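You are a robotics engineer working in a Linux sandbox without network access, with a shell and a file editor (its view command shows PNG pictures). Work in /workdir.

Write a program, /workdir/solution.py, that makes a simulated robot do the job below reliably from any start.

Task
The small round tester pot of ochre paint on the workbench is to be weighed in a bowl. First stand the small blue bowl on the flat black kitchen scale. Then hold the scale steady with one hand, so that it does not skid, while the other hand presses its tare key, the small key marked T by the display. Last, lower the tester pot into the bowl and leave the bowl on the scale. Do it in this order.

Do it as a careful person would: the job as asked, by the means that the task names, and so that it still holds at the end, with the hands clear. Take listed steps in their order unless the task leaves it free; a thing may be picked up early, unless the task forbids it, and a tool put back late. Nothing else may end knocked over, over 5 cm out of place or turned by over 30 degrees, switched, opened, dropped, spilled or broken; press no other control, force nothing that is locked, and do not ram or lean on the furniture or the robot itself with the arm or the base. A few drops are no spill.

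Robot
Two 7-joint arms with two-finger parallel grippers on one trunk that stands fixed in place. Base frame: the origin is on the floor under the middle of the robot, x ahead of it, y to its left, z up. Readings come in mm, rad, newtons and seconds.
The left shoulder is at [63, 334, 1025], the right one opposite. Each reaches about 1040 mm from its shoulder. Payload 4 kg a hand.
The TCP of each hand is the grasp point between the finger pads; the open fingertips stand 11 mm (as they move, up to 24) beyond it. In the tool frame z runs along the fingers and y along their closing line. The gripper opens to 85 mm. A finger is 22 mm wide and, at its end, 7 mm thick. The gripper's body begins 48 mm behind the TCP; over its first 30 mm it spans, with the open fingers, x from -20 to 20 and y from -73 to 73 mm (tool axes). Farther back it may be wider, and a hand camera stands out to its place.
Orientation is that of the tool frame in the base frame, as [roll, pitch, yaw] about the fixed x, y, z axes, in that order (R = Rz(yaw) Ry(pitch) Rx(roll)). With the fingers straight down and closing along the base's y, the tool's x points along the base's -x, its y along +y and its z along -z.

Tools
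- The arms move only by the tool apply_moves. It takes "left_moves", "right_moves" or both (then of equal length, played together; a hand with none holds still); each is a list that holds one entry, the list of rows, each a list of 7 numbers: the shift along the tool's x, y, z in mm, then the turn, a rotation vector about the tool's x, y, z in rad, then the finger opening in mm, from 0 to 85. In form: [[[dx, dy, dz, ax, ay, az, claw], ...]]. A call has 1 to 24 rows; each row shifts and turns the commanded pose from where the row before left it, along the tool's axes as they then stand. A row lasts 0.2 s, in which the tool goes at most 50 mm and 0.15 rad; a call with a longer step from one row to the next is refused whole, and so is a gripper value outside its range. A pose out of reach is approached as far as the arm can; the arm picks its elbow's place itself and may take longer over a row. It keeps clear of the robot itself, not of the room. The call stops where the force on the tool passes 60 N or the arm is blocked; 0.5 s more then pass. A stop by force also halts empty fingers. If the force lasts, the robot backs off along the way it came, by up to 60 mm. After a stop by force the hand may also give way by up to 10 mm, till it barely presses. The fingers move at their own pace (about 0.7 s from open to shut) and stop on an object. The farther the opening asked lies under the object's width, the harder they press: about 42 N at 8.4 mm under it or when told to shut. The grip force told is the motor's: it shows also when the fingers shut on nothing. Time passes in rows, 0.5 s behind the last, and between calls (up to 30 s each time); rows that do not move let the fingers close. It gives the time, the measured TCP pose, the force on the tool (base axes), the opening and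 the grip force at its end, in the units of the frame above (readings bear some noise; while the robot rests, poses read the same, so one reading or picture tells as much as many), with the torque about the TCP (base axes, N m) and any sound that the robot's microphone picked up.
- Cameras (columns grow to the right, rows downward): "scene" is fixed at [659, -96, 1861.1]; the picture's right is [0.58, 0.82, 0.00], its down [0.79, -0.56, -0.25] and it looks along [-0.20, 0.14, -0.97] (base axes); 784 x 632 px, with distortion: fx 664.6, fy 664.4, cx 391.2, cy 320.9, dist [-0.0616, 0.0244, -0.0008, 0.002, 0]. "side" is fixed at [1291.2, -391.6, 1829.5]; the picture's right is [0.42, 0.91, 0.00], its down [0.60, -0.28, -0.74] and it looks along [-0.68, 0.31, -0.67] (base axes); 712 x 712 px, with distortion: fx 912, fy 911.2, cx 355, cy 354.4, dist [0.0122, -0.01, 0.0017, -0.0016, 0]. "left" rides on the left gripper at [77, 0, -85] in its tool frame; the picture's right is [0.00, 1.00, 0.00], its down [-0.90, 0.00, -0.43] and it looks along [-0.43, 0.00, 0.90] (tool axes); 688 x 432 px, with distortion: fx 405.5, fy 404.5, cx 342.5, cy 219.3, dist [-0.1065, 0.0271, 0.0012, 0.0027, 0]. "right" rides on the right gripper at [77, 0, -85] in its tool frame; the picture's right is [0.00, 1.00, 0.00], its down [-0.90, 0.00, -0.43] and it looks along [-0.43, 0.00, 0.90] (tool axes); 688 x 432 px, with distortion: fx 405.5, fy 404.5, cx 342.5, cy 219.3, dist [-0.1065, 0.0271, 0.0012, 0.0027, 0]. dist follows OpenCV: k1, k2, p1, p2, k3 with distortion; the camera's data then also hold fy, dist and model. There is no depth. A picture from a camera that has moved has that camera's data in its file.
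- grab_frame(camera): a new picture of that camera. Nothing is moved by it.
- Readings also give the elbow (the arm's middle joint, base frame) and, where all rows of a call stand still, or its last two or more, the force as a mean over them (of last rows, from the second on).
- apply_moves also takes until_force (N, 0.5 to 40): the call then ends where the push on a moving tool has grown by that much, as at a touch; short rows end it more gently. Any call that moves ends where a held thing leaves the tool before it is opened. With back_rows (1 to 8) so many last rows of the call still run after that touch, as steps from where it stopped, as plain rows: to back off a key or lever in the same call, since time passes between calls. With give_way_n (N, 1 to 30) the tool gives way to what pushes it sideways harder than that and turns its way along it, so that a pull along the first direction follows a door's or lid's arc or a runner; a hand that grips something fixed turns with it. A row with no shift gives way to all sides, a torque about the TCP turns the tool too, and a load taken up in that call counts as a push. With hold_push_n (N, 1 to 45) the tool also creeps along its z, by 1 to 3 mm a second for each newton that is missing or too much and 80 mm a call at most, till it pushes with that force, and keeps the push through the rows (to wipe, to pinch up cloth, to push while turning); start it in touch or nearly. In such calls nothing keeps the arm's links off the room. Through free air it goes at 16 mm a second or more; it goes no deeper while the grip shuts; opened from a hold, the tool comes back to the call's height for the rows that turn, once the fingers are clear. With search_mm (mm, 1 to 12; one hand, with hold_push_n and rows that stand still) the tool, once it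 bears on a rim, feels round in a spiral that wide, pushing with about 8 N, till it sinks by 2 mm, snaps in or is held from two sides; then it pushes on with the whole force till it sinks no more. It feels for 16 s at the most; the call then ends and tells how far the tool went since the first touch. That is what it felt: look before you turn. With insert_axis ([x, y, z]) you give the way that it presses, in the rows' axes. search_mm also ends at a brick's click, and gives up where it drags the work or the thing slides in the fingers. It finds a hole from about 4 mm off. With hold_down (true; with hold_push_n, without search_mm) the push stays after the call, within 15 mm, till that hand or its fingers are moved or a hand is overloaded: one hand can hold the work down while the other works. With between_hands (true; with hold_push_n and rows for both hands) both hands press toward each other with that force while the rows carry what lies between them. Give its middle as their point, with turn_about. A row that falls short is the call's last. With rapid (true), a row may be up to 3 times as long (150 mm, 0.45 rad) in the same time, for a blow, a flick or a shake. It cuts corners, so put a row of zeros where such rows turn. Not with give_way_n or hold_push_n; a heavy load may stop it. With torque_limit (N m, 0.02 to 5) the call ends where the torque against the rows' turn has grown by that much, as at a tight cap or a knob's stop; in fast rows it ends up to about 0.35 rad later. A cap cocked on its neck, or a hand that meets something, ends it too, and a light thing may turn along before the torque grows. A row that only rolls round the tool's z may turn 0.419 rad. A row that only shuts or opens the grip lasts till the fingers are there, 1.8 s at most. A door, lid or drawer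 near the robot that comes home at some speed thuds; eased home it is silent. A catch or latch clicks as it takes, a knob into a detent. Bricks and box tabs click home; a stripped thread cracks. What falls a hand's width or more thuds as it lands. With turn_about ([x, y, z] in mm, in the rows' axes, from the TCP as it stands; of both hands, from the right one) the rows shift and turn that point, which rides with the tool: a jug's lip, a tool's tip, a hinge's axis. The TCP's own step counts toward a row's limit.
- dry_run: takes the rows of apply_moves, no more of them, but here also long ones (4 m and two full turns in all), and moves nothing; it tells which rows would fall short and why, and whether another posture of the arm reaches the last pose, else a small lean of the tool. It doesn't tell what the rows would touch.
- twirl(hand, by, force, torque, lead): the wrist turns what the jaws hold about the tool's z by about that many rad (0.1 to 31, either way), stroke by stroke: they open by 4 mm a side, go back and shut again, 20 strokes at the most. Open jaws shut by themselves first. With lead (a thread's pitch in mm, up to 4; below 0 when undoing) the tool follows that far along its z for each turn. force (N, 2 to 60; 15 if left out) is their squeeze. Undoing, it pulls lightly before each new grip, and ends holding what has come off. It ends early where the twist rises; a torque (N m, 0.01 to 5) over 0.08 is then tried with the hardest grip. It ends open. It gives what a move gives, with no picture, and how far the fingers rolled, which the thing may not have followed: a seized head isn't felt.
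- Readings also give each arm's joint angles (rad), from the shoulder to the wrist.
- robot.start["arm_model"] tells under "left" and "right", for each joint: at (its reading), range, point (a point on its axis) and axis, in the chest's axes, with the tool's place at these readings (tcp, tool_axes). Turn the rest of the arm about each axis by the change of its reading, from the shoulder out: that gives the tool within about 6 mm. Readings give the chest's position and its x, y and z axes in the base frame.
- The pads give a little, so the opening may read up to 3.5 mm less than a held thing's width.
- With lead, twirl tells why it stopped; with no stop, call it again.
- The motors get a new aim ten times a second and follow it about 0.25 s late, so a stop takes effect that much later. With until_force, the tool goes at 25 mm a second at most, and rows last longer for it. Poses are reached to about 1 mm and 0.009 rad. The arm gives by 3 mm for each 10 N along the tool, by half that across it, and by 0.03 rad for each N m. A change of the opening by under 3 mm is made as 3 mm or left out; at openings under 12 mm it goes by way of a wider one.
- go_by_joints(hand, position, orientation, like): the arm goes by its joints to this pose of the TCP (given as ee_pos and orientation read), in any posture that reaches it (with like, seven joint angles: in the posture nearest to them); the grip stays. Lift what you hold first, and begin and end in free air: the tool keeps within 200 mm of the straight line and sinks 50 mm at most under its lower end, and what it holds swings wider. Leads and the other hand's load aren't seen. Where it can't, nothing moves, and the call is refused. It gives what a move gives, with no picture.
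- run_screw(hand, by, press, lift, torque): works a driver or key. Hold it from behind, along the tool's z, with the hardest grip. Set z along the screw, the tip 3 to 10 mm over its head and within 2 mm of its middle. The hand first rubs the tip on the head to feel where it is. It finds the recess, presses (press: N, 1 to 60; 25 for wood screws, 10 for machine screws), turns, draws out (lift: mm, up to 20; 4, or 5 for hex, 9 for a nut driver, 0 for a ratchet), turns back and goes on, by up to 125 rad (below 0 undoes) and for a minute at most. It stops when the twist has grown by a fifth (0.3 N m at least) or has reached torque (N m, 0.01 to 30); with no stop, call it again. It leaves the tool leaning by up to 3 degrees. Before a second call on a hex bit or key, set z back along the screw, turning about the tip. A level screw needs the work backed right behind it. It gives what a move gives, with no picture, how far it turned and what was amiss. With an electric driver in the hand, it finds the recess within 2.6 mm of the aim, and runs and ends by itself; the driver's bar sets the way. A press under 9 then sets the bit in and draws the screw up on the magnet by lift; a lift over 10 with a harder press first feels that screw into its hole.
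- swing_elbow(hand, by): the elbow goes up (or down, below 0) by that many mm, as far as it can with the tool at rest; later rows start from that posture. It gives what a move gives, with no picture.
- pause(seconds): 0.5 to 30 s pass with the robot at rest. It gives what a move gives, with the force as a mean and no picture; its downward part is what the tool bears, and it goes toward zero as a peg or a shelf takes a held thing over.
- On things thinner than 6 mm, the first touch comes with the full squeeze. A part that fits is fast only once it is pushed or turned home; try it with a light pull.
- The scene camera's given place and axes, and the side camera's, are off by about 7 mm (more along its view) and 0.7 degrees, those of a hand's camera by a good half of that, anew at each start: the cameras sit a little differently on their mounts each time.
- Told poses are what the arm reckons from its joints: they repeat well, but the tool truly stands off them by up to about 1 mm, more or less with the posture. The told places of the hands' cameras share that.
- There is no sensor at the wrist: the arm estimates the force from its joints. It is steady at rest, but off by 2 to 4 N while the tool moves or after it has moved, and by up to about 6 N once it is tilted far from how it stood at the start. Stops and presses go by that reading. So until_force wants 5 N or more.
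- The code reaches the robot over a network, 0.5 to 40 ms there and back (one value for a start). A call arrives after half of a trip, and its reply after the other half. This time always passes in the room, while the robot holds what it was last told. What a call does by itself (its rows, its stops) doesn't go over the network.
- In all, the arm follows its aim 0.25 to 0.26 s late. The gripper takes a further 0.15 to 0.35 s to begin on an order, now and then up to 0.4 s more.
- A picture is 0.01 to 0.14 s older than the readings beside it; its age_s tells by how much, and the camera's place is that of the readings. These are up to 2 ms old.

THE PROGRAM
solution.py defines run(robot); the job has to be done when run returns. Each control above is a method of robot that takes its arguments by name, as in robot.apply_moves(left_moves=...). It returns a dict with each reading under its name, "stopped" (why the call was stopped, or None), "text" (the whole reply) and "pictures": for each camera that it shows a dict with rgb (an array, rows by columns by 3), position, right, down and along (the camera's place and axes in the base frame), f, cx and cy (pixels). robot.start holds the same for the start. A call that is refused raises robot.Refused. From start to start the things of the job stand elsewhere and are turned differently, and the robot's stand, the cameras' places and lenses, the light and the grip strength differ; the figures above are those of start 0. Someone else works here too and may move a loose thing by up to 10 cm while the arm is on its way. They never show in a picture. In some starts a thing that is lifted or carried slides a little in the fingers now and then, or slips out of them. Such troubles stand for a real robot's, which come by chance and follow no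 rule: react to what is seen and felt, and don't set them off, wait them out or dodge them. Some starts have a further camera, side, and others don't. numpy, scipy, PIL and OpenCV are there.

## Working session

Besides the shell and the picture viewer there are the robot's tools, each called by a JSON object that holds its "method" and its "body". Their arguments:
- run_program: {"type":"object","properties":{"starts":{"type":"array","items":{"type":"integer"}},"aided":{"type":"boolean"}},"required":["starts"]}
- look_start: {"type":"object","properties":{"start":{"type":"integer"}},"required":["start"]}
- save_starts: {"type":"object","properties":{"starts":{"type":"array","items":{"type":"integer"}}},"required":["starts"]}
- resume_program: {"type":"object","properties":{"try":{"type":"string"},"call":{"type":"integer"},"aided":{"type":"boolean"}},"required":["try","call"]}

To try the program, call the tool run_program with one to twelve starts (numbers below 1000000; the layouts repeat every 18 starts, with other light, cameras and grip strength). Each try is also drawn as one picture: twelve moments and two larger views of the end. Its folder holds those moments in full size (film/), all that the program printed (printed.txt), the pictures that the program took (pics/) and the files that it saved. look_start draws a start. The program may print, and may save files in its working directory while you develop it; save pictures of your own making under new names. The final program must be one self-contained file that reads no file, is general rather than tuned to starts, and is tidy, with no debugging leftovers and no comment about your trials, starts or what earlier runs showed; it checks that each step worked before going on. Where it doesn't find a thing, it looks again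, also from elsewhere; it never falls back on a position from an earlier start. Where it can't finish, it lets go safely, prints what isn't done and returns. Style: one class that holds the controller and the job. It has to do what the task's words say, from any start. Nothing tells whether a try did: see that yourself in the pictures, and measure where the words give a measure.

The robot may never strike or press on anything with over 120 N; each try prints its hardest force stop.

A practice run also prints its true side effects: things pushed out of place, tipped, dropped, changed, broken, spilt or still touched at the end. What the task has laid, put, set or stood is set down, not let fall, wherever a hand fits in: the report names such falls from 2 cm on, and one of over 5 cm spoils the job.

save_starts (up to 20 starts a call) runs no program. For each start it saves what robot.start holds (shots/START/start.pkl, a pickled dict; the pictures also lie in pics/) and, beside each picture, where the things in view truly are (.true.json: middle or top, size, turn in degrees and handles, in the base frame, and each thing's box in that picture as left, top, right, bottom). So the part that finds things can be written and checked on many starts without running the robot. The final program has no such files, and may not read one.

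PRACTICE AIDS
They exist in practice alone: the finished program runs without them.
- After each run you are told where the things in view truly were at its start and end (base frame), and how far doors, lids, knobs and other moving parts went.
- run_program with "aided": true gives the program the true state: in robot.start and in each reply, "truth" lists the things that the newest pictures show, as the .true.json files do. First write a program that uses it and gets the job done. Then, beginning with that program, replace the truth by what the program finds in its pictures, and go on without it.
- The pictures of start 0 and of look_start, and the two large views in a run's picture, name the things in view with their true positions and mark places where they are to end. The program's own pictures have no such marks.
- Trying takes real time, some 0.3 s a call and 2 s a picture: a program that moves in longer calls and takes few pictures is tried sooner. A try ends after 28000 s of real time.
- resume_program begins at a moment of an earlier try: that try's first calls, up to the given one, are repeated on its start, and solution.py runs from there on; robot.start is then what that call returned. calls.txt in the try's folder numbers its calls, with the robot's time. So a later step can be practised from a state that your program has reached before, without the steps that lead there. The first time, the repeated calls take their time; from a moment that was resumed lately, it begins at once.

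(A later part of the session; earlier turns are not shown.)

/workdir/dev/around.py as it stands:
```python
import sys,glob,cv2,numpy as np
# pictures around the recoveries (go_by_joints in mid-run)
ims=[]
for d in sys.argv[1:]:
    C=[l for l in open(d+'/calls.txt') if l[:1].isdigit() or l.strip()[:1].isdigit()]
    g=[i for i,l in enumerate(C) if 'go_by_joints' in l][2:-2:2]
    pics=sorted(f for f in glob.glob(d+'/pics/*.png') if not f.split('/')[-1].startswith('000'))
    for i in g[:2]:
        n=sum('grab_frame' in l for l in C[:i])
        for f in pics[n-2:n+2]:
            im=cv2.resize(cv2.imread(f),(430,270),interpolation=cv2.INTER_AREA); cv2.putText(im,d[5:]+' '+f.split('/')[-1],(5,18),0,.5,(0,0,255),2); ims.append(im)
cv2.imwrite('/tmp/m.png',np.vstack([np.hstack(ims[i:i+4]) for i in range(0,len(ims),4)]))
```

{"method": "run_program", "body": {"starts": [216,217,218,219,220,221,222,223,224]}}

```text
start 216: the program ran to its end; ended at 126 s after 89 calls; force stops 0; side effects: none; picture: runs/026_start216/film.png
truly, at the start (base frame, mm): small bowl middle [501.0, -308.0, 902.0], turned -179.0 degrees; kitchen scale pan top [609.0, 110.0, 898.0], turned -80.0 degrees; kitchen scale middle [591.0, 107.0, 889.0], turned -80.0 degrees; kitchen scale tare button middle [516.0, 38.0, 899.0], slid to -0.0 (shut 0.0, open 2.0); tester pot middle [620.0, 280.0, 907.0], turned 90.0 degrees; tin lid middle [620.0, 280.0, 937.0], turned 90.0 degrees
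truly, at the end (base frame, mm): small bowl middle [610.0, 110.0, 920.0], turned -180.0 degrees; kitchen scale pan top [609.0, 110.0, 898.0], turned -80.0 degrees; kitchen scale middle [591.0, 107.0, 889.0], turned -80.0 degrees; kitchen scale tare button middle [516.0, 38.0, 899.0], slid to -0.0 (shut 0.0, open 2.0); tester pot middle [610.0, 110.0, 930.0], turned 91.0 degrees; tin lid middle [610.0, 110.0, 960.0], turned 91.0 degrees
truly, parts that move: kitchen scale tare button slides from 0 (shut) to 2 (open) mm: -0 at the start, -0 to 2 on the way, -0 at the end
Done.

start 217: the program ran to its end; ended at 178 s after 125 calls; force stops 0; side effects: none; picture: runs/026_start217/film.png
truly, at the start (base frame, mm): small bowl middle [476.0, -402.0, 902.0], turned -97.0 degrees; kitchen scale pan top [566.0, -63.0, 898.0], turned -103.0 degrees; kitchen scale middle [548.0, -59.0, 889.0], turned -103.0 degrees; kitchen scale tare button middle [452.0, -93.0, 899.0], slid to -0.0 (shut 0.0, open 2.0); tester pot middle [620.0, 230.0, 907.0], turned 90.0 degrees; tin lid middle [620.0, 230.0, 937.0], turned 90.0 degrees
truly, at the end (base frame, mm): small bowl middle [568.0, -62.0, 920.0], turned -99.0 degrees; kitchen scale pan top [566.0, -63.0, 898.0], turned -103.0 degrees; kitchen scale middle [548.0, -59.0, 889.0], turned -103.0 degrees; kitchen scale tare button middle [452.0, -93.0, 899.0], slid to -0.0 (shut 0.0, open 2.0); tester pot middle [567.0, -62.0, 930.0], turned 89.0 degrees
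truly, parts that move: kitchen scale tare button slides from 0 (shut) to 2 (open) mm: -0 at the start, -0 to 2 on the way, -0 at the end; heat gun switch slides from 0 (shut) to 14 (open) mm: 0 at the start, 0 to 0 on the way, 0 at the end
Trouble: the bowl has moved
Done.

start 218: the program ran to its end; ended at 120 s after 88 calls; force stops 0; side effects: none; picture: runs/026_start218/film.png
truly, at the start (base frame, mm): small bowl middle [622.0, -519.0, 902.0], turned -3.0 degrees; kitchen scale pan top [568.0, -100.0, 898.0], turned 75.0 degrees; kitchen scale middle [585.0, -105.0, 889.0], turned 75.0 degrees; kitchen scale tare button middle [682.0, -74.0, 899.0], slid to -0.0 (shut 0.0, open 2.0); tester pot middle [620.0, 180.0, 907.0], turned 90.0 degrees; tin lid middle [620.0, 180.0, 937.0], turned 90.0 degrees
truly, at the end (base frame, mm): small bowl middle [569.0, -98.0, 920.0], turned -10.0 degrees; kitchen scale pan top [568.0, -100.0, 898.0], turned 75.0 degrees; kitchen scale middle [585.0, -105.0, 889.0], turned 75.0 degrees; kitchen scale tare button middle [682.0, -74.0, 899.0], slid to -0.0 (shut 0.0, open 2.0); tester pot middle [568.0, -99.0, 930.0], turned 89.0 degrees; tin lid middle [568.0, -99.0, 960.0], turned 89.0 degrees
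truly, parts that move: kitchen scale tare button slides from 0 (shut) to 2 (open) mm: -0 at the start, -0 to 1.7 on the way, -0 at the end; heat gun switch slides from 0 (shut) to 14 (open) mm: 0 at the start, 0 to 0 on the way, 0 at the end
Done.

start 219: the program ran to its end; ended at 124 s after 88 calls; force stops 0; side effects: none; picture: runs/026_start219/film.png
truly, at the start (base frame, mm): small bowl middle [643.0, -396.0, 902.0], turned -12.0 degrees; kitchen scale pan top [591.0, -67.0, 898.0], turned -38.0 degrees; kitchen scale middle [580.0, -81.0, 889.0], turned -38.0 degrees; kitchen scale tare button middle [570.0, -182.0, 899.0], slid to -0.0 (shut 0.0, open 2.0); tester pot middle [670.0, 180.0, 907.0], turned 90.0 degrees; tin lid middle [670.0, 180.0, 937.0], turned 90.0 degrees
truly, at the end (base frame, mm): small bowl middle [593.0, -69.0, 920.0], turned -12.0 degrees; kitchen scale pan top [591.0, -67.0, 898.0], turned -38.0 degrees; kitchen scale middle [580.0, -81.0, 889.0], turned -38.0 degrees; kitchen scale tare button middle [570.0, -182.0, 899.0], slid to -0.0 (shut 0.0, open 2.0); tester pot middle [592.0, -67.0, 930.0], turned 90.0 degrees
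truly, parts that move: kitchen scale tare button slides from 0 (shut) to 2 (open) mm: -0 at the start, -0 to 2 on the way, -0 at the end
Done.

start 220: the program ran to its end; ended at 125 s after 88 calls; force stops 0; side effects: none; picture: runs/026_start220/film.png
truly, at the start (base frame, mm): small bowl middle [615.0, -212.0, 902.0], turned 113.0 degrees; kitchen scale pan top [584.0, 27.0, 898.0], turned 89.0 degrees; kitchen scale middle [602.0, 27.0, 889.0], turned 89.0 degrees; kitchen scale tare button middle [689.0, 81.0, 899.0], slid to -0.0 (shut 0.0, open 2.0); tester pot middle [720.0, 230.0, 907.0], turned 90.0 degrees; tin lid middle [720.0, 230.0, 937.0], turned 90.0 degrees
truly, at the end (base frame, mm): small bowl middle [584.0, 28.0, 920.0], turned 114.0 degrees; kitchen scale pan top [584.0, 27.0, 898.0], turned 89.0 degrees; kitchen scale middle [602.0, 27.0, 889.0], turned 89.0 degrees; kitchen scale tare button middle [689.0, 81.0, 899.0], slid to -0.0 (shut 0.0, open 2.0); tester pot middle [583.0, 28.0, 930.0], turned 90.0 degrees
truly, parts that move: kitchen scale tare button slides from 0 (shut) to 2 (open) mm: -0 at the start, -0 to 1.9 on the way, -0 at the end; batten frame left screw turns from 0 (shut) to 1440 (open) degrees: -0 at the start, -0 to -0 on the way, -0 at the end; heat gun switch slides from 0 (shut) to 14 (open) mm: 0 at the start, 0 to 0 on the way, 0 at the end
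Done.

start 221: the program ran to its end; ended at 125 s after 88 calls; force stops 0; side effects: none; picture: runs/026_start221/film.png
truly, at the start (base frame, mm): small bowl middle [517.0, -338.0, 902.0], turned -114.0 degrees; kitchen scale pan top [544.0, 17.0, 898.0], turned 92.0 degrees; kitchen scale middle [562.0, 18.0, 889.0], turned 92.0 degrees; kitchen scale tare button middle [646.0, 76.0, 899.0], slid to -0.0 (shut 0.0, open 2.0); tester pot middle [620.0, 280.0, 907.0], turned 90.0 degrees; tin lid middle [620.0, 280.0, 937.0], turned 90.0 degrees
truly, at the end (base frame, mm): small bowl middle [545.0, 17.0, 920.0], turned -114.0 degrees; kitchen scale pan top [544.0, 17.0, 898.0], turned 92.0 degrees; kitchen scale middle [562.0, 18.0, 889.0], turned 92.0 degrees; kitchen scale tare button middle [646.0, 76.0, 899.0], slid to -0.0 (shut 0.0, open 2.0); tester pot middle [545.0, 16.0, 930.0], turned 93.0 degrees
truly, parts that move: kitchen scale tare button slides from 0 (shut) to 2 (open) mm: -0 at the start, -0 to 2 on the way, -0 at the end; batten frame left screw turns from 0 (shut) to 1440 (open) degrees: -0 at the start, -0 to -0 on the way, -0 at the end; heat gun switch slides from 0 (shut) to 14 (open) mm: 0 at the start, 0 to 0 on the way, 0 at the end
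Done.

start 222: the program ran to its end; ended at 125 s after 87 calls; force stops 0; side effects: none; picture: runs/026_start222/film.png
truly, at the start (base frame, mm): small bowl middle [489.0, -297.0, 902.0], turned 131.0 degrees; kitchen scale pan top [494.0, 14.0, 898.0], turned 2.0 degrees; kitchen scale middle [495.0, -4.0, 889.0], turned 2.0 degrees; kitchen scale tare button middle [553.0, -88.0, 899.0], slid to -0.0 (shut 0.0, open 2.0); tester pot middle [620.0, 180.0, 907.0], turned 90.0 degrees; tin lid middle [620.0, 180.0, 937.0], turned 90.0 degrees
truly, at the end (base frame, mm): small bowl middle [496.0, 14.0, 920.0], turned 131.0 degrees; kitchen scale pan top [494.0, 14.0, 898.0], turned 2.0 degrees; kitchen scale middle [495.0, -4.0, 889.0], turned 2.0 degrees; kitchen scale tare button middle [553.0, -88.0, 899.0], slid to -0.0 (shut 0.0, open 2.0); tester pot middle [497.0, 13.0, 930.0], turned 87.0 degrees
truly, parts that move: kitchen scale tare button slides from 0 (shut) to 2 (open) mm: -0 at the start, -0 to 2 on the way, -0 at the end; heat gun switch slides from 0 (shut) to 14 (open) mm: 0 at the start, 0 to 0 on the way, 0 at the end
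Done.

start 223: the program ran to its end; ended at 127 s after 89 calls; force stops 0; side effects: none; picture: runs/026_start223/film.png
truly, at the start (base frame, mm): small bowl middle [598.0, -367.0, 902.0], turned -104.0 degrees; kitchen scale pan top [570.0, -40.0, 898.0], turned -144.0 degrees; kitchen scale middle [559.0, -26.0, 889.0], turned -144.0 degrees; kitchen scale tare button middle [464.0, 11.0, 899.0], slid to -0.0 (shut 0.0, open 2.0); tester pot middle [620.0, 230.0, 907.0], turned 90.0 degrees; tin lid middle [620.0, 230.0, 937.0], turned 90.0 degrees
truly, at the end (base frame, mm): small bowl middle [571.0, -40.0, 920.0], turned -102.0 degrees; kitchen scale pan top [570.0, -40.0, 898.0], turned -144.0 degrees; kitchen scale middle [559.0, -26.0, 889.0], turned -144.0 degrees; kitchen scale tare button middle [464.0, 11.0, 899.0], slid to -0.0 (shut 0.0, open 2.0); tester pot middle [570.0, -41.0, 930.0], turned 89.0 degrees
truly, parts that move: kitchen scale tare button slides from 0 (shut) to 2 (open) mm: -0 at the start, -0 to 1.9 on the way, -0 at the end; heat gun switch slides from 0 (shut) to 14 (open) mm: 0 at the start, 0 to 0 on the way, 0 at the end
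Done.

start 224: the program ran to its end; ended at 124 s after 87 calls; force stops 0; side effects: none; picture: runs/026_start224/film.png
truly, at the start (base frame, mm): small bowl middle [531.0, -331.0, 902.0], turned -87.0 degrees; kitchen scale pan top [559.0, 0.0, 898.0], turned -45.0 degrees; kitchen scale middle [546.0, -13.0, 889.0], turned -45.0 degrees; kitchen scale tare button middle [524.0, -113.0, 899.0], slid to -0.0 (shut 0.0, open 2.0); tester pot middle [620.0, 180.0, 907.0], turned 90.0 degrees; tin lid middle [620.0, 180.0, 937.0], turned 90.0 degrees; painted skirting piece middle [800.0, 200.0, 891.0], turned 86.0 degrees
truly, at the end (base frame, mm): small bowl middle [560.0, 0.0, 920.0], turned -90.0 degrees; kitchen scale pan top [559.0, 0.0, 898.0], turned -45.0 degrees; kitchen scale middle [546.0, -13.0, 889.0], turned -45.0 degrees; kitchen scale tare button middle [524.0, -113.0, 899.0], slid to -0.0 (shut 0.0, open 2.0); tester pot middle [559.0, 1.0, 930.0], turned 89.0 degrees
truly, parts that move: kitchen scale tare button slides from 0 (shut) to 2 (open) mm: -0 at the start, -0 to 1.9 on the way, -0 at the end; batten frame left screw turns from 0 (shut) to 1440 (open) degrees: -0 at the start, -0 to -0 on the way, -0 at the end; heat gun switch slides from 0 (shut) to 14 (open) mm: 0 at the start, 0 to 0 on the way, 0 at the end
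Done.
```

{"method": "run_program", "body": {"starts": [225,226,227,228,229,230,231,232,233]}}

```text
start 225: the program ran to its end; ended at 126 s after 90 calls; force stops 0; side effects: none; picture: runs/027_start225/film.png
truly, at the start (base frame, mm): small bowl middle [676.0, -371.0, 902.0], turned -127.0 degrees; kitchen scale pan top [589.0, -1.0, 898.0], turned -106.0 degrees; kitchen scale middle [572.0, 4.0, 889.0], turned -106.0 degrees; kitchen scale tare button middle [474.0, -26.0, 899.0], slid to -0.0 (shut 0.0, open 2.0); tester pot middle [670.0, 230.0, 907.0], turned 90.0 degrees; tin lid middle [670.0, 230.0, 937.0], turned 90.0 degrees
truly, at the end (base frame, mm): small bowl middle [590.0, -1.0, 920.0], turned -127.0 degrees; kitchen scale pan top [589.0, -1.0, 898.0], turned -106.0 degrees; kitchen scale middle [572.0, 4.0, 889.0], turned -106.0 degrees; kitchen scale tare button middle [474.0, -26.0, 899.0], slid to -0.0 (shut 0.0, open 2.0); tester pot middle [589.0, 0.0, 930.0], turned 90.0 degrees
truly, parts that move: kitchen scale tare button slides from 0 (shut) to 2 (open) mm: -0 at the start, -0 to 2 on the way, -0 at the end; batten frame left screw turns from 0 (shut) to 1440 (open) degrees: -0 at the start, -0 to -0 on the way, -0 at the end; heat gun switch slides from 0 (shut) to 14 (open) mm: 0 at the start, 0 to 0 on the way, 0 at the end
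Done.

start 226: the program ran to its end; ended at 123 s after 89 calls; force stops 0; side effects: none; picture: runs/027_start226/film.png
truly, at the start (base frame, mm): small bowl middle [603.0, -280.0, 902.0], turned -8.0 degrees; kitchen scale pan top [604.0, 33.0, 898.0], turned 34.0 degrees; kitchen scale middle [614.0, 18.0, 889.0], turned 34.0 degrees; kitchen scale tare button middle [708.0, -23.0, 899.0], slid to -0.0 (shut 0.0, open 2.0); tester pot middle [670.0, 280.0, 907.0], turned 90.0 degrees; tin lid middle [670.0, 280.0, 937.0], turned 90.0 degrees
truly, at the end (base frame, mm): small bowl middle [604.0, 33.0, 920.0], turned -10.0 degrees; kitchen scale pan top [604.0, 33.0, 898.0], turned 34.0 degrees; kitchen scale middle [614.0, 18.0, 889.0], turned 34.0 degrees; kitchen scale tare button middle [708.0, -23.0, 899.0], slid to -0.0 (shut 0.0, open 2.0); tester pot middle [604.0, 34.0, 930.0], turned 91.0 degrees
truly, parts that move: kitchen scale tare button slides from 0 (shut) to 2 (open) mm: -0 at the start, -0 to 2 on the way, -0 at the end; batten frame left screw turns from 0 (shut) to 1440 (open) degrees: -0 at the start, -0 to -0 on the way, -0 at the end; heat gun switch slides from 0 (shut) to 14 (open) mm: 0 at the start, 0 to 0 on the way, 0 at the end
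Done.

start 227: the program ran to its end; ended at 126 s after 90 calls; force stops 0; side effects: none; picture: runs/027_start227/film.png
truly, at the start (base frame, mm): small bowl middle [573.0, -428.0, 902.0], turned 51.0 degrees; kitchen scale pan top [631.0, -69.0, 898.0], turned 5.0 degrees; kitchen scale middle [633.0, -87.0, 889.0], turned 5.0 degrees; kitchen scale tare button middle [696.0, -167.0, 899.0], slid to -0.0 (shut 0.0, open 2.0); tester pot middle [670.0, 180.0, 907.0], turned 90.0 degrees; tin lid middle [670.0, 180.0, 937.0], turned 90.0 degrees; sample board middle [860.0, -150.0, 886.0], turned 88.0 degrees; painted skirting piece middle [850.0, 200.0, 891.0], turned 86.0 degrees
truly, at the end (base frame, mm): small bowl middle [632.0, -69.0, 920.0], turned 50.0 degrees; kitchen scale pan top [631.0, -69.0, 898.0], turned 5.0 degrees; kitchen scale middle [633.0, -87.0, 889.0], turned 5.0 degrees; kitchen scale tare button middle [696.0, -167.0, 899.0], slid to -0.0 (shut 0.0, open 2.0); tester pot middle [632.0, -69.0, 930.0], turned 87.0 degrees
truly, parts that move: kitchen scale tare button slides from 0 (shut) to 2 (open) mm: -0 at the start, -0 to 2 on the way, -0 at the end; batten frame left screw turns from 0 (shut) to 1440 (open) degrees: -0 at the start, -0 to -0 on the way, -0 at the end; heat gun switch slides from 0 (shut) to 14 (open) mm: 0 at the start, 0 to 0 on the way, 0 at the end
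Done.

start 228: the program ran to its end; ended at 127 s after 88 calls; force stops 0; side effects: none; picture: runs/027_start228/film.png
truly, at the start (base frame, mm): small bowl middle [610.0, -253.0, 902.0], turned -111.0 degrees; kitchen scale pan top [551.0, 36.0, 898.0], turned -120.0 degrees; kitchen scale middle [535.0, 45.0, 889.0], turned -120.0 degrees; kitchen scale tare button middle [433.0, 41.0, 899.0], slid to -0.0 (shut 0.0, open 2.0); tester pot middle [620.0, 280.0, 907.0], turned 90.0 degrees; tin lid middle [620.0, 280.0, 937.0], turned 90.0 degrees
truly, at the end (base frame, mm): small bowl middle [552.0, 37.0, 920.0], turned -113.0 degrees; kitchen scale pan top [551.0, 36.0, 898.0], turned -120.0 degrees; kitchen scale middle [535.0, 45.0, 889.0], turned -120.0 degrees; kitchen scale tare button middle [433.0, 41.0, 899.0], slid to -0.0 (shut 0.0, open 2.0); tester pot middle [555.0, 35.0, 930.0], turned 94.0 degrees
truly, parts that move: kitchen scale tare button slides from 0 (shut) to 2 (open) mm: -0 at the start, -0 to 2 on the way, -0 at the end; batten frame left screw turns from 0 (shut) to 1440 (open) degrees: -0 at the start, -0 to -0 on the way, -0 at the end; heat gun switch slides from 0 (shut) to 14 (open) mm: 0 at the start, 0 to 0 on the way, 0 at the end
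Done.

start 229: the program ran to its end; ended at 125 s after 85 calls; force stops 0; side effects: none; picture: runs/027_start229/film.png
truly, at the start (base frame, mm): small bowl middle [548.0, -259.0, 902.0], turned -80.0 degrees; kitchen scale pan top [515.0, -4.0, 898.0], turned 179.0 degrees; kitchen scale middle [515.0, 14.0, 889.0], turned 179.0 degrees; kitchen scale tare button middle [461.0, 101.0, 899.0], slid to -0.0 (shut 0.0, open 2.0); tester pot middle [620.0, 180.0, 907.0], turned 90.0 degrees; tin lid middle [620.0, 180.0, 937.0], turned 90.0 degrees; painted skirting piece middle [800.0, 200.0, 891.0], turned 86.0 degrees
truly, at the end (base frame, mm): small bowl middle [518.0, -3.0, 920.0], turned -78.0 degrees; kitchen scale pan top [515.0, -4.0, 898.0], turned 179.0 degrees; kitchen scale middle [515.0, 14.0, 889.0], turned 179.0 degrees; kitchen scale tare button middle [461.0, 101.0, 899.0], slid to -0.0 (shut 0.0, open 2.0); tester pot middle [518.0, -3.0, 930.0], turned 89.0 degrees
truly, parts that move: kitchen scale tare button slides from 0 (shut) to 2 (open) mm: -0 at the start, -0 to 2 on the way, -0 at the end; batten frame left screw turns from 0 (shut) to 1440 (open) degrees: -0 at the start, -0 to -0 on the way, -0 at the end; batten frame left screw shank slides from 0 (shut) to 12 (open) mm: 0 at the start, 0 to 0 on the way, 0 at the end
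Done.

start 230: the program ran to its end; ended at 159 s after 110 calls; force stops 0; side effects: none; picture: runs/027_start230/film.png
truly, at the start (base frame, mm): small bowl middle [519.0, -290.0, 902.0], turned 165.0 degrees; kitchen scale pan top [515.0, -17.0, 898.0], turned 93.0 degrees; kitchen scale middle [533.0, -16.0, 889.0], turned 93.0 degrees; kitchen scale tare button middle [616.0, 43.0, 899.0], slid to -0.0 (shut 0.0, open 2.0); tester pot middle [620.0, 180.0, 907.0], turned 90.0 degrees; tin lid middle [620.0, 180.0, 937.0], turned 90.0 degrees; painted skirting piece middle [800.0, 200.0, 891.0], turned 86.0 degrees
truly, at the end (base frame, mm): small bowl middle [516.0, -17.0, 920.0], turned 163.0 degrees; kitchen scale pan top [515.0, -17.0, 898.0], turned 93.0 degrees; kitchen scale middle [533.0, -16.0, 889.0], turned 93.0 degrees; kitchen scale tare button middle [616.0, 43.0, 899.0], slid to -0.0 (shut 0.0, open 2.0); tester pot middle [517.0, -18.0, 930.0], turned 86.0 degrees
truly, parts that move: kitchen scale tare button slides from 0 (shut) to 2 (open) mm: -0 at the start, -0 to 2 on the way, -0 at the end; batten frame left screw turns from 0 (shut) to 1440 (open) degrees: -0 at the start, -0 to -0 on the way, -0 at the end
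Trouble: the pot has shifted too far in the fingers
Done.

start 231: the program ran to its end; ended at 125 s after 90 calls; force stops 0; side effects: none; picture: runs/027_start231/film.png
truly, at the start (base frame, mm): small bowl middle [565.0, -483.0, 902.0], turned -156.0 degrees; kitchen scale pan top [545.0, -39.0, 898.0], turned 120.0 degrees; kitchen scale middle [561.0, -30.0, 889.0], turned 120.0 degrees; kitchen scale tare button middle [608.0, 61.0, 899.0], slid to -0.0 (shut 0.0, open 2.0); tester pot middle [620.0, 180.0, 907.0], turned 90.0 degrees; tin lid middle [620.0, 180.0, 937.0], turned 90.0 degrees
truly, at the end (base frame, mm): small bowl middle [546.0, -40.0, 920.0], turned -158.0 degrees; kitchen scale pan top [545.0, -39.0, 898.0], turned 120.0 degrees; kitchen scale middle [561.0, -30.0, 889.0], turned 120.0 degrees; kitchen scale tare button middle [608.0, 61.0, 899.0], slid to -0.0 (shut 0.0, open 2.0); tester pot middle [547.0, -40.0, 930.0], turned 89.0 degrees
truly, parts that move: kitchen scale tare button slides from 0 (shut) to 2 (open) mm: -0 at the start, -0 to 2 on the way, -0 at the end; batten frame left screw shank slides from 0 (shut) to 12 (open) mm: 0 at the start, 0 to 0 on the way, 0 at the end
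Done.

start 232: the program ran to its end; ended at 125 s after 93 calls; force stops 0; side effects: none; picture: runs/027_start232/film.png
truly, at the start (base frame, mm): small bowl middle [633.0, -372.0, 902.0], turned 73.0 degrees; kitchen scale pan top [562.0, -13.0, 898.0], turned 111.0 degrees; kitchen scale middle [579.0, -7.0, 889.0], turned 111.0 degrees; kitchen scale tare button middle [639.0, 76.0, 899.0], slid to -0.0 (shut 0.0, open 2.0); tester pot middle [620.0, 230.0, 907.0], turned 90.0 degrees; tin lid middle [620.0, 230.0, 937.0], turned 90.0 degrees; painted skirting piece middle [800.0, 250.0, 891.0], turned 86.0 degrees
truly, at the end (base frame, mm): small bowl middle [563.0, -13.0, 920.0], turned 78.0 degrees; kitchen scale pan top [562.0, -13.0, 898.0], turned 111.0 degrees; kitchen scale middle [579.0, -7.0, 889.0], turned 111.0 degrees; kitchen scale tare button middle [639.0, 76.0, 899.0], slid to -0.0 (shut 0.0, open 2.0); tester pot middle [563.0, -13.0, 930.0], turned 90.0 degrees
truly, parts that move: kitchen scale tare button slides from 0 (shut) to 2 (open) mm: -0 at the start, -0 to 2 on the way, -0 at the end; batten frame left screw turns from 0 (shut) to 1440 (open) degrees: -0 at the start, -0 to -0 on the way, -0 at the end
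Done.

start 233: the program ran to its end; ended at 124 s after 88 calls; force stops 0; side effects: none; picture: runs/027_start233/film.png
truly, at the start (base frame, mm): small bowl middle [563.0, -285.0, 902.0], turned -95.0 degrees; kitchen scale pan top [546.0, -4.0, 898.0], turned -148.0 degrees; kitchen scale middle [536.0, 11.0, 889.0], turned -148.0 degrees; kitchen scale tare button middle [443.0, 54.0, 899.0], slid to -0.0 (shut 0.0, open 2.0); tester pot middle [620.0, 280.0, 907.0], turned 90.0 degrees; tin lid middle [620.0, 280.0, 937.0], turned 90.0 degrees
truly, at the end (base frame, mm): small bowl middle [548.0, -6.0, 920.0], turned -95.0 degrees; kitchen scale pan top [546.0, -4.0, 898.0], turned -148.0 degrees; kitchen scale middle [536.0, 11.0, 889.0], turned -148.0 degrees; kitchen scale tare button middle [443.0, 54.0, 899.0], slid to -0.0 (shut 0.0, open 2.0); tester pot middle [548.0, -7.0, 930.0], turned 91.0 degrees
truly, parts that move: kitchen scale tare button slides from 0 (shut) to 2 (open) mm: -0 at the start, -0 to 2 on the way, -0 at the end; batten frame left screw turns from 0 (shut) to 1440 (open) degrees: -0 at the start, -0 to -0 on the way, -0 at the end; heat gun switch slides from 0 (shut) to 14 (open) mm: 0 at the start, 0 to 0 on the way, 0 at the end
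Done.
```

```bash
cd /workdir; cat > dev/ends.py <<'E'
import sys,glob,cv2,numpy as np
ims=[]
for d in sorted(sys.argv[1:],key=lambda d:int(d.split('start')[1])):
    f=sorted(glob.glob(d+'/pics/*.png'))[-1]
    im=cv2.resize(cv2.imread(f)[:,100:-100],(260,230),interpolation=cv2.INTER_AREA); cv2.putText(im,d.split('start')[1],(5,18),0,.6,(0,0,255),2); ims.append(im)
while len(ims)%6: ims.append(0*ims[0])
cv2.imwrite('/tmp/e.png',np.vstack([np.hstack(ims[i:i+6]) for i in range(0,len(ims),6)]))
E
python3 dev/ends.py runs/026_* runs/027_*; python3 dev/around.py runs/026_start217 runs/027_start230
```

```text
(no output)
```

View /tmp/e.png

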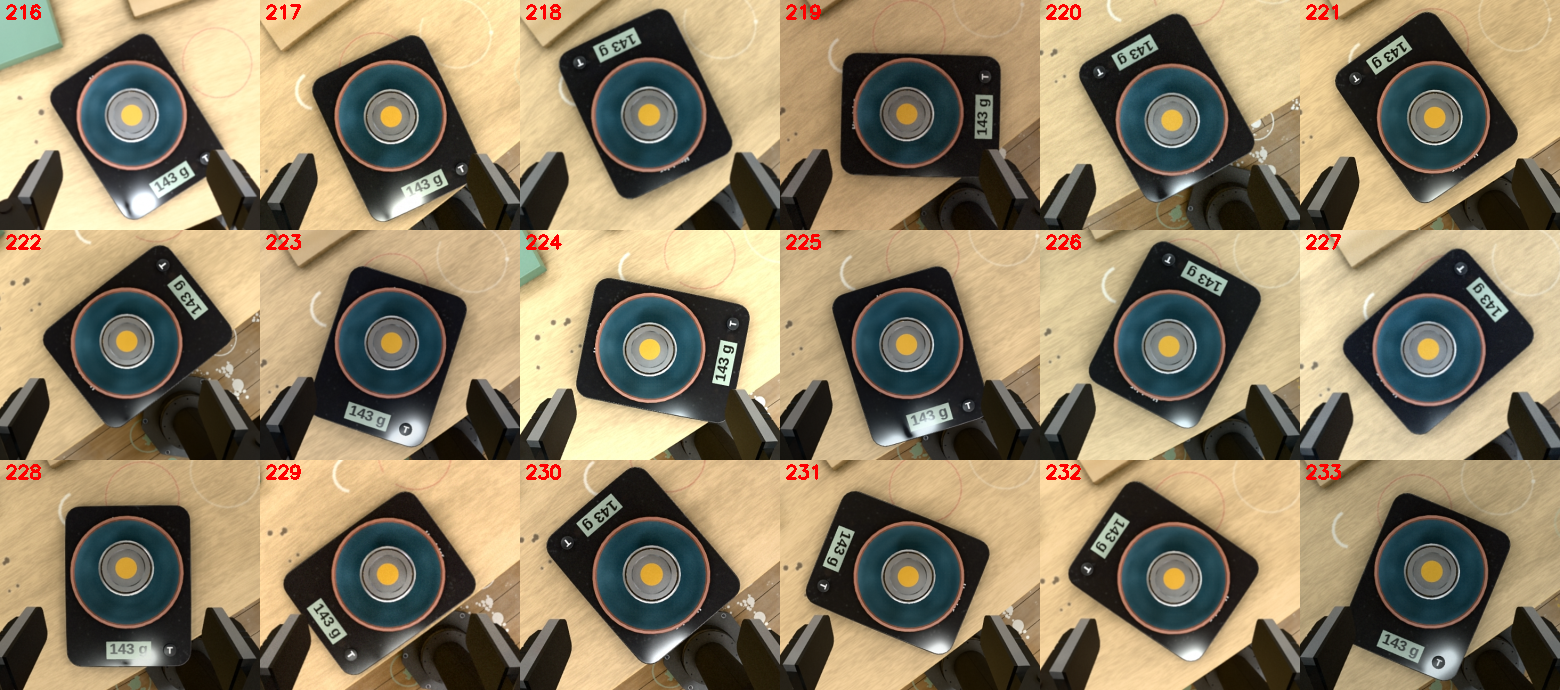

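View /tmp/m.png

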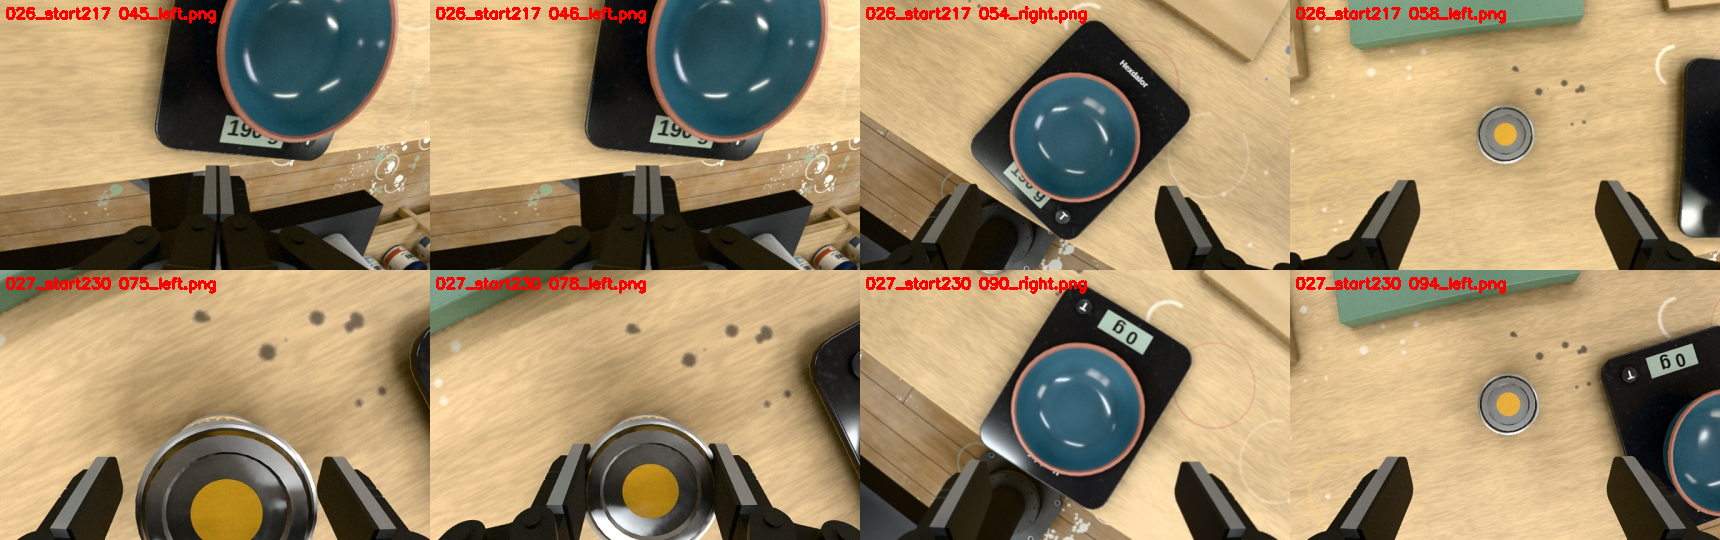

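{"method": "run_program", "body": {"starts": [4010,5231,6452,7673,8894,10115,11336,12557,13778,14999,16220,17441]}}

```text
start 4010: the program ran to its end; ended at 155 s after 112 calls; force stops 0; side effects: none; picture: runs/028_start4010/film.png
truly, at the start (base frame, mm): small bowl middle [519.0, -290.0, 902.0], turned 165.0 degrees; kitchen scale pan top [515.0, -17.0, 898.0], turned 93.0 degrees; kitchen scale middle [533.0, -16.0, 889.0], turned 93.0 degrees; kitchen scale tare button middle [616.0, 43.0, 899.0], slid to -0.0 (shut 0.0, open 2.0); tester pot middle [620.0, 180.0, 907.0], turned 90.0 degrees; tin lid middle [620.0, 180.0, 937.0], turned 90.0 degrees
truly, at the end (base frame, mm): small bowl middle [515.0, -17.0, 920.0], turned 163.0 degrees; kitchen scale pan top [515.0, -17.0, 898.0], turned 93.0 degrees; kitchen scale middle [533.0, -16.0, 889.0], turned 93.0 degrees; kitchen scale tare button middle [616.0, 43.0, 899.0], slid to -0.0 (shut 0.0, open 2.0); tester pot middle [517.0, -19.0, 930.0], turned 85.0 degrees
truly, parts that move: kitchen scale tare button slides from 0 (shut) to 2 (open) mm: -0 at the start, -0 to 2 on the way, -0 at the end; batten frame left screw turns from 0 (shut) to 1440 (open) degrees: -0 at the start, -0 to -0 on the way, -0 at the end; heat gun switch slides from 0 (shut) to 14 (open) mm: 0 at the start, 0 to 0 on the way, 0 at the end
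Trouble: the pot has shifted too far in the fingers
Done.

start 5231: the program ran to its end; ended at 157 s after 114 calls; force stops 0; side effects: none; picture: runs/028_start5231/film.png
truly, at the start (base frame, mm): small bowl middle [573.0, -428.0, 902.0], turned 51.0 degrees; kitchen scale pan top [631.0, -69.0, 898.0], turned 5.0 degrees; kitchen scale middle [633.0, -87.0, 889.0], turned 5.0 degrees; kitchen scale tare button middle [696.0, -167.0, 899.0], slid to -0.0 (shut 0.0, open 2.0); tester pot middle [670.0, 180.0, 907.0], turned 90.0 degrees; tin lid middle [670.0, 180.0, 937.0], turned 90.0 degrees
truly, at the end (base frame, mm): small bowl middle [632.0, -69.0, 920.0], turned 48.0 degrees; kitchen scale pan top [631.0, -69.0, 898.0], turned 5.0 degrees; kitchen scale middle [633.0, -87.0, 889.0], turned 5.0 degrees; kitchen scale tare button middle [696.0, -167.0, 899.0], slid to -0.0 (shut 0.0, open 2.0); tester pot middle [637.0, -71.0, 930.0], turned 87.0 degrees
truly, parts that move: kitchen scale tare button slides from 0 (shut) to 2 (open) mm: -0 at the start, -0 to 2 on the way, -0 at the end; heat gun switch slides from 0 (shut) to 14 (open) mm: 0 at the start, 0 to 0 on the way, 0 at the end
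Trouble: the pot has shifted too far in the fingers
Done.

start 6452: the program ran to its end; ended at 120 s after 93 calls; force stops 0; side effects: none; picture: runs/028_start6452/film.png
truly, at the start (base frame, mm): small bowl middle [531.0, -331.0, 902.0], turned -87.0 degrees; kitchen scale pan top [559.0, 0.0, 898.0], turned -45.0 degrees; kitchen scale middle [546.0, -13.0, 889.0], turned -45.0 degrees; kitchen scale tare button middle [524.0, -113.0, 899.0], slid to -0.0 (shut 0.0, open 2.0); tester pot middle [620.0, 180.0, 907.0], turned 90.0 degrees; tin lid middle [620.0, 180.0, 937.0], turned 90.0 degrees
truly, at the end (base frame, mm): small bowl middle [560.0, -1.0, 920.0], turned -89.0 degrees; kitchen scale pan top [559.0, 0.0, 898.0], turned -45.0 degrees; kitchen scale middle [546.0, -13.0, 889.0], turned -45.0 degrees; kitchen scale tare button middle [524.0, -113.0, 899.0], slid to -0.0 (shut 0.0, open 2.0); tester pot middle [559.0, -2.0, 930.0], turned 89.0 degrees
truly, parts that move: kitchen scale tare button slides from 0 (shut) to 2 (open) mm: -0 at the start, -0 to 2 on the way, -0 at the end; heat gun switch slides from 0 (shut) to 14 (open) mm: 0 at the start, 0 to 0 on the way, 0 at the end
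Done.

start 7673: the program ran to its end; ended at 161 s after 106 calls; force stops 0; side effects: none; picture: runs/028_start7673/film.png
truly, at the start (base frame, mm): small bowl middle [517.0, -338.0, 902.0], turned -114.0 degrees; kitchen scale pan top [544.0, 18.0, 898.0], turned 92.0 degrees; kitchen scale middle [562.0, 18.0, 889.0], turned 92.0 degrees; kitchen scale tare button middle [646.0, 76.0, 899.0], slid to -0.0 (shut 0.0, open 2.0); tester pot middle [620.0, 280.0, 907.0], turned 90.0 degrees; tin lid middle [620.0, 280.0, 937.0], turned 90.0 degrees
truly, at the end (base frame, mm): small bowl middle [545.0, 17.0, 920.0], turned -116.0 degrees; kitchen scale pan top [544.0, 18.0, 898.0], turned 92.0 degrees; kitchen scale middle [562.0, 18.0, 889.0], turned 92.0 degrees; kitchen scale tare button middle [646.0, 76.0, 899.0], slid to -0.0 (shut 0.0, open 2.0); tester pot middle [545.0, 17.0, 930.0], turned 90.0 degrees
truly, parts that move: kitchen scale tare button slides from 0 (shut) to 2 (open) mm: -0 at the start, -0 to 2 on the way, -0 at the end; batten frame left screw turns from 0 (shut) to 1440 (open) degrees: -0 at the start, -0 to -0 on the way, -0 at the end; heat gun switch slides from 0 (shut) to 14 (open) mm: 0 at the start, 0 to 0 on the way, 0 at the end
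Trouble: the bowl isn't where it was
Done.

start 8894: the program ran to its end; ended at 117 s after 89 calls; force stops 0; side effects: none; picture: runs/028_start8894/film.png
truly, at the start (base frame, mm): small bowl middle [622.0, -519.0, 902.0], turned -3.0 degrees; kitchen scale pan top [568.0, -100.0, 898.0], turned 75.0 degrees; kitchen scale middle [585.0, -105.0, 889.0], turned 75.0 degrees; kitchen scale tare button middle [682.0, -74.0, 899.0], slid to -0.0 (shut 0.0, open 2.0); tester pot middle [620.0, 180.0, 907.0], turned 90.0 degrees; tin lid middle [620.0, 180.0, 937.0], turned 90.0 degrees
truly, at the end (base frame, mm): small bowl middle [569.0, -101.0, 920.0], turned -4.0 degrees; kitchen scale pan top [568.0, -100.0, 898.0], turned 75.0 degrees; kitchen scale middle [585.0, -105.0, 889.0], turned 75.0 degrees; kitchen scale tare button middle [682.0, -74.0, 899.0], slid to -0.0 (shut 0.0, open 2.0); tester pot middle [569.0, -101.0, 930.0], turned 89.0 degrees; tin lid middle [569.0, -101.0, 960.0], turned 89.0 degrees
truly, parts that move: kitchen scale tare button slides from 0 (shut) to 2 (open) mm: -0 at the start, -0 to 1.7 on the way, -0 at the end; batten frame left screw turns from 0 (shut) to 1440 (open) degrees: -0 at the start, -0 to -0 on the way, -0 at the end; heat gun switch slides from 0 (shut) to 14 (open) mm: 0 at the start, 0 to 0 on the way, 0 at the end; paint sprayer trigger slides from 0 (shut) to 8 (open) mm: -0 at the start, -0 to -0 on the way, -0 at the end
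Done.

start 10115: the program ran to its end; ended at 147 s after 104 calls; force stops 0; side effects: none; picture: runs/028_start10115/film.png
truly, at the start (base frame, mm): small bowl middle [563.0, -285.0, 902.0], turned -95.0 degrees; kitchen scale pan top [546.0, -4.0, 898.0], turned -148.0 degrees; kitchen scale middle [536.0, 11.0, 889.0], turned -148.0 degrees; kitchen scale tare button middle [443.0, 54.0, 899.0], slid to -0.0 (shut 0.0, open 2.0); tester pot middle [620.0, 280.0, 907.0], turned 90.0 degrees; tin lid middle [620.0, 280.0, 937.0], turned 90.0 degrees
truly, at the end (base frame, mm): small bowl middle [547.0, -5.0, 920.0], turned -98.0 degrees; kitchen scale pan top [546.0, -4.0, 898.0], turned -148.0 degrees; kitchen scale middle [536.0, 11.0, 889.0], turned -148.0 degrees; kitchen scale tare button middle [443.0, 54.0, 899.0], slid to -0.0 (shut 0.0, open 2.0); tester pot middle [547.0, -5.0, 930.0], turned 91.0 degrees
truly, parts that move: kitchen scale tare button slides from 0 (shut) to 2 (open) mm: -0 at the start, -0 to 2 on the way, -0 at the end; batten frame left screw turns from 0 (shut) to 1440 (open) degrees: -0 at the start, -0 to -0 on the way, -0 at the end; heat gun switch slides from 0 (shut) to 14 (open) mm: 0 at the start, 0 to 0 on the way, 0 at the end
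Trouble: the bowl isn't where it was
Done.

start 11336: the program ran to its end; ended at 195 s after 133 calls; force stops 0; side effects: none; picture: runs/028_start11336/film.png
truly, at the start (base frame, mm): small bowl middle [519.0, -290.0, 902.0], turned 165.0 degrees; kitchen scale pan top [515.0, -17.0, 898.0], turned 93.0 degrees; kitchen scale middle [533.0, -16.0, 889.0], turned 93.0 degrees; kitchen scale tare button middle [616.0, 43.0, 899.0], slid to -0.0 (shut 0.0, open 2.0); tester pot middle [620.0, 180.0, 907.0], turned 90.0 degrees; tin lid middle [620.0, 180.0, 937.0], turned 90.0 degrees
truly, at the end (base frame, mm): small bowl middle [517.0, -17.0, 920.0], turned 162.0 degrees; kitchen scale pan top [515.0, -17.0, 898.0], turned 93.0 degrees; kitchen scale middle [533.0, -16.0, 889.0], turned 93.0 degrees; kitchen scale tare button middle [616.0, 43.0, 899.0], slid to -0.0 (shut 0.0, open 2.0); tester pot middle [518.0, -17.0, 930.0], turned 89.0 degrees
truly, parts that move: kitchen scale tare button slides from 0 (shut) to 2 (open) mm: -0 at the start, -0 to 2 on the way, -0 at the end; batten frame left screw turns from 0 (shut) to 1440 (open) degrees: -0 at the start, -0 to -0 on the way, -0 at the end; heat gun switch slides from 0 (shut) to 14 (open) mm: 0 at the start, 0 to 0 on the way, 0 at the end
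Trouble: the bowl has moved
Done.

start 12557: the program ran to its end; ended at 129 s after 89 calls; force stops 0; side effects: none; picture: runs/028_start12557/film.png
truly, at the start (base frame, mm): small bowl middle [573.0, -428.0, 902.0], turned 51.0 degrees; kitchen scale pan top [631.0, -69.0, 898.0], turned 5.0 degrees; kitchen scale middle [633.0, -87.0, 889.0], turned 5.0 degrees; kitchen scale tare button middle [696.0, -168.0, 899.0], slid to -0.0 (shut 0.0, open 2.0); tester pot middle [670.0, 180.0, 907.0], turned 90.0 degrees; tin lid middle [670.0, 180.0, 937.0], turned 90.0 degrees
truly, at the end (base frame, mm): small bowl middle [632.0, -68.0, 920.0], turned 48.0 degrees; kitchen scale pan top [631.0, -69.0, 898.0], turned 5.0 degrees; kitchen scale middle [633.0, -87.0, 889.0], turned 5.0 degrees; kitchen scale tare button middle [696.0, -168.0, 899.0], slid to -0.0 (shut 0.0, open 2.0); tester pot middle [632.0, -68.0, 930.0], turned 89.0 degrees
truly, parts that move: kitchen scale tare button slides from 0 (shut) to 2 (open) mm: -0 at the start, -0 to 2 on the way, -0 at the end; heat gun switch slides from 0 (shut) to 14 (open) mm: 0 at the start, 0 to 0 on the way, 0 at the end
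Done.

start 13778: the program ran to its end; ended at 124 s after 87 calls; force stops 0; side effects: none; picture: runs/028_start13778/film.png
truly, at the start (base frame, mm): small bowl middle [531.0, -331.0, 902.0], turned -87.0 degrees; kitchen scale pan top [559.0, 0.0, 898.0], turned -45.0 degrees; kitchen scale middle [546.0, -13.0, 889.0], turned -45.0 degrees; kitchen scale tare button middle [524.0, -113.0, 899.0], slid to -0.0 (shut 0.0, open 2.0); tester pot middle [620.0, 180.0, 907.0], turned 90.0 degrees; tin lid middle [620.0, 180.0, 937.0], turned 90.0 degrees
truly, at the end (base frame, mm): small bowl middle [559.0, 0.0, 920.0], turned -88.0 degrees; kitchen scale pan top [559.0, 0.0, 898.0], turned -45.0 degrees; kitchen scale middle [546.0, -13.0, 889.0], turned -45.0 degrees; kitchen scale tare button middle [524.0, -113.0, 899.0], slid to -0.0 (shut 0.0, open 2.0); tester pot middle [560.0, 0.0, 930.0], turned 89.0 degrees
truly, parts that move: kitchen scale tare button slides from 0 (shut) to 2 (open) mm: -0 at the start, -0 to 2 on the way, -0 at the end; batten frame left screw turns from 0 (shut) to 1440 (open) degrees: -0 at the start, -0 to -0 on the way, -0 at the end; batten frame left screw shank slides from 0 (shut) to 12 (open) mm: 0 at the start, 0 to 0 on the way, 0 at the end
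Done.

start 14999: the program ran to its end; ended at 160 s after 110 calls; force stops 0; side effects: none; picture: runs/028_start14999/film.png
truly, at the start (base frame, mm): small bowl middle [517.0, -338.0, 902.0], turned -114.0 degrees; kitchen scale pan top [544.0, 18.0, 898.0], turned 92.0 degrees; kitchen scale middle [562.0, 18.0, 889.0], turned 92.0 degrees; kitchen scale tare button middle [646.0, 76.0, 899.0], slid to -0.0 (shut 0.0, open 2.0); tester pot middle [620.0, 280.0, 907.0], turned 90.0 degrees; tin lid middle [620.0, 280.0, 937.0], turned 90.0 degrees
truly, at the end (base frame, mm): small bowl middle [546.0, 19.0, 920.0], turned -114.0 degrees; kitchen scale pan top [544.0, 18.0, 898.0], turned 92.0 degrees; kitchen scale middle [562.0, 18.0, 889.0], turned 92.0 degrees; kitchen scale tare button middle [646.0, 76.0, 899.0], slid to -0.0 (shut 0.0, open 2.0); tester pot middle [546.0, 19.0, 930.0], turned 90.0 degrees
truly, parts that move: kitchen scale tare button slides from 0 (shut) to 2 (open) mm: -0 at the start, -0 to 2 on the way, -0 at the end; heat gun switch slides from 0 (shut) to 14 (open) mm: 0 at the start, 0 to 0 on the way, 0 at the end
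Trouble: the bowl isn't where it was
Done.

start 16220: the program ran to its end; ended at 133 s after 90 calls; force stops 0; side effects: none; picture: runs/028_start16220/film.png
truly, at the start (base frame, mm): small bowl middle [622.0, -519.0, 902.0], turned -3.0 degrees; kitchen scale pan top [568.0, -100.0, 898.0], turned 75.0 degrees; kitchen scale middle [585.0, -105.0, 889.0], turned 75.0 degrees; kitchen scale tare button middle [682.0, -74.0, 899.0], slid to -0.0 (shut 0.0, open 2.0); tester pot middle [620.0, 180.0, 907.0], turned 90.0 degrees; tin lid middle [620.0, 180.0, 937.0], turned 90.0 degrees
truly, at the end (base frame, mm): small bowl middle [568.0, -100.0, 920.0], turned -5.0 degrees; kitchen scale pan top [568.0, -100.0, 898.0], turned 75.0 degrees; kitchen scale middle [585.0, -105.0, 889.0], turned 75.0 degrees; kitchen scale tare button middle [682.0, -74.0, 899.0], slid to -0.0 (shut 0.0, open 2.0); tester pot middle [568.0, -100.0, 930.0], turned 84.0 degrees; tin lid middle [568.0, -100.0, 960.0], turned 84.0 degrees
truly, parts that move: kitchen scale tare button slides from 0 (shut) to 2 (open) mm: -0 at the start, -0 to 1.9 on the way, -0 at the end; batten frame left screw turns from 0 (shut) to 1440 (open) degrees: -0 at the start, -0 to -0 on the way, -0 at the end; batten frame left screw shank slides from 0 (shut) to 12 (open) mm: 0 at the start, 0 to 0 on the way, 0 at the end; heat gun switch slides from 0 (shut) to 14 (open) mm: 0 at the start, 0 to 0 on the way, 0 at the end
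Done.

start 17441: the program ran to its end; ended at 119 s after 86 calls; force stops 0; side effects: none; picture: runs/028_start17441/film.png
truly, at the start (base frame, mm): small bowl middle [563.0, -285.0, 902.0], turned -95.0 degrees; kitchen scale pan top [546.0, -4.0, 898.0], turned -148.0 degrees; kitchen scale middle [536.0, 11.0, 889.0], turned -148.0 degrees; kitchen scale tare button middle [443.0, 54.0, 899.0], slid to -0.0 (shut 0.0, open 2.0); tester pot middle [620.0, 280.0, 907.0], turned 90.0 degrees; tin lid middle [620.0, 280.0, 937.0], turned 90.0 degrees
truly, at the end (base frame, mm): small bowl middle [547.0, -4.0, 920.0], turned -95.0 degrees; kitchen scale pan top [546.0, -4.0, 898.0], turned -148.0 degrees; kitchen scale middle [536.0, 11.0, 889.0], turned -148.0 degrees; kitchen scale tare button middle [443.0, 54.0, 899.0], slid to -0.0 (shut 0.0, open 2.0); tester pot middle [546.0, -3.0, 930.0], turned 91.0 degrees
truly, parts that move: kitchen scale tare button slides from 0 (shut) to 2 (open) mm: -0 at the start, -0 to 2 on the way, -0 at the end
Done.
```

```bash
cd /workdir; python3 dev/ends.py runs/028_*; python3 dev/around.py runs/028_start4010 runs/028_start5231 runs/028_start7673 runs/028_start11336; md5sum solution.py runs/028_start17441/solution.py; cat runs/02[678]_*/printed.txt | sort | uniq -c; grep -n "#" solution.py | cut -c1-130; grep -n "open(\|import " solution.py
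```

```text
51b5639bbd2025e92327cff751201a3d  solution.py
51b5639bbd2025e92327cff751201a3d  runs/028_start17441/solution.py
     30 Done.
      2 Trouble: the bowl has moved
      3 Trouble: the bowl isn't where it was
      3 Trouble: the pot has shifted too far in the fingers
14:LIGHT, WARM = 0, 1                      # picture channels: brightness, red less blue
16:# The robot
20:WRIST = (0, 0, -309)                    # in the tool frame
23:CAMERA_LEAN = 0.44                      # at this lean of the tool its camera looks straight down
26:# The things
27:ROUGH_BENCH_HEIGHT = 890                # only starts the search; the height is then measured
30:TILT = {"bowl": (0.2, 0.2), "pot": (0, 0)}      # left to the fit; the lid's dot doesn't show a tilt
31:BOWL_FLOOR = 5                          # thickness of the bowl's bottom
36:HOLD = (-62, -89, 0)                    # the corner beyond the display; a hand here isn't weighed
37:SCALE_PLATE = 5.3                       # thickness of the scale's top plate
39:# Openings to come in with, to grip and to let go; the width that a good grip reads; how far off
40:# the hand takes its last look
45:CARRY_HEIGHT = 22                       # a pot that slides down so far is still held below its lid
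121:# What each thing is known by: edge points, picture channel, least contrast, tolerance in mm
125:    "bowl": (circle(58.9, -1), WARM, 0.12, 1.3),        # blue inside a salmon rim
126:    "pot": (circle(11.0), WARM, 0.10, 0.4),             # ochre dot on a grey lid
188:    if name == "scale":                 # a side that faces the camera ends at its lower edge
222:    if name == "scale":                 # glare on the black top hides an edge
287:    return lid < dot * (0.3 if pot[2, 2] > 0.5 else 0.48)       # on its side it mirrors the bench
353:        self.mount = dict.fromkeys(SIDE, (0, np.eye(4)))    # the best that camera_mount has given
356:        self.things = {}                        # pose of each thing as last seen
357:        self.load = None                        # what is being carried
358:        self.homes = {}                         # where each thing was first taken from
368:    # Moving
471:    # Seeing
589:    # Carrying
753:    # The job
860:        self.readings = self.robot.pause(seconds=2)     # the scale zeroes a moment after the press
884:    # Putting mishaps right
6:from itertools import product
8:import cv2
9:import numpy as np
10:from numpy.linalg import inv, norm
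11:from scipy.spatial.transform import Rotation
```

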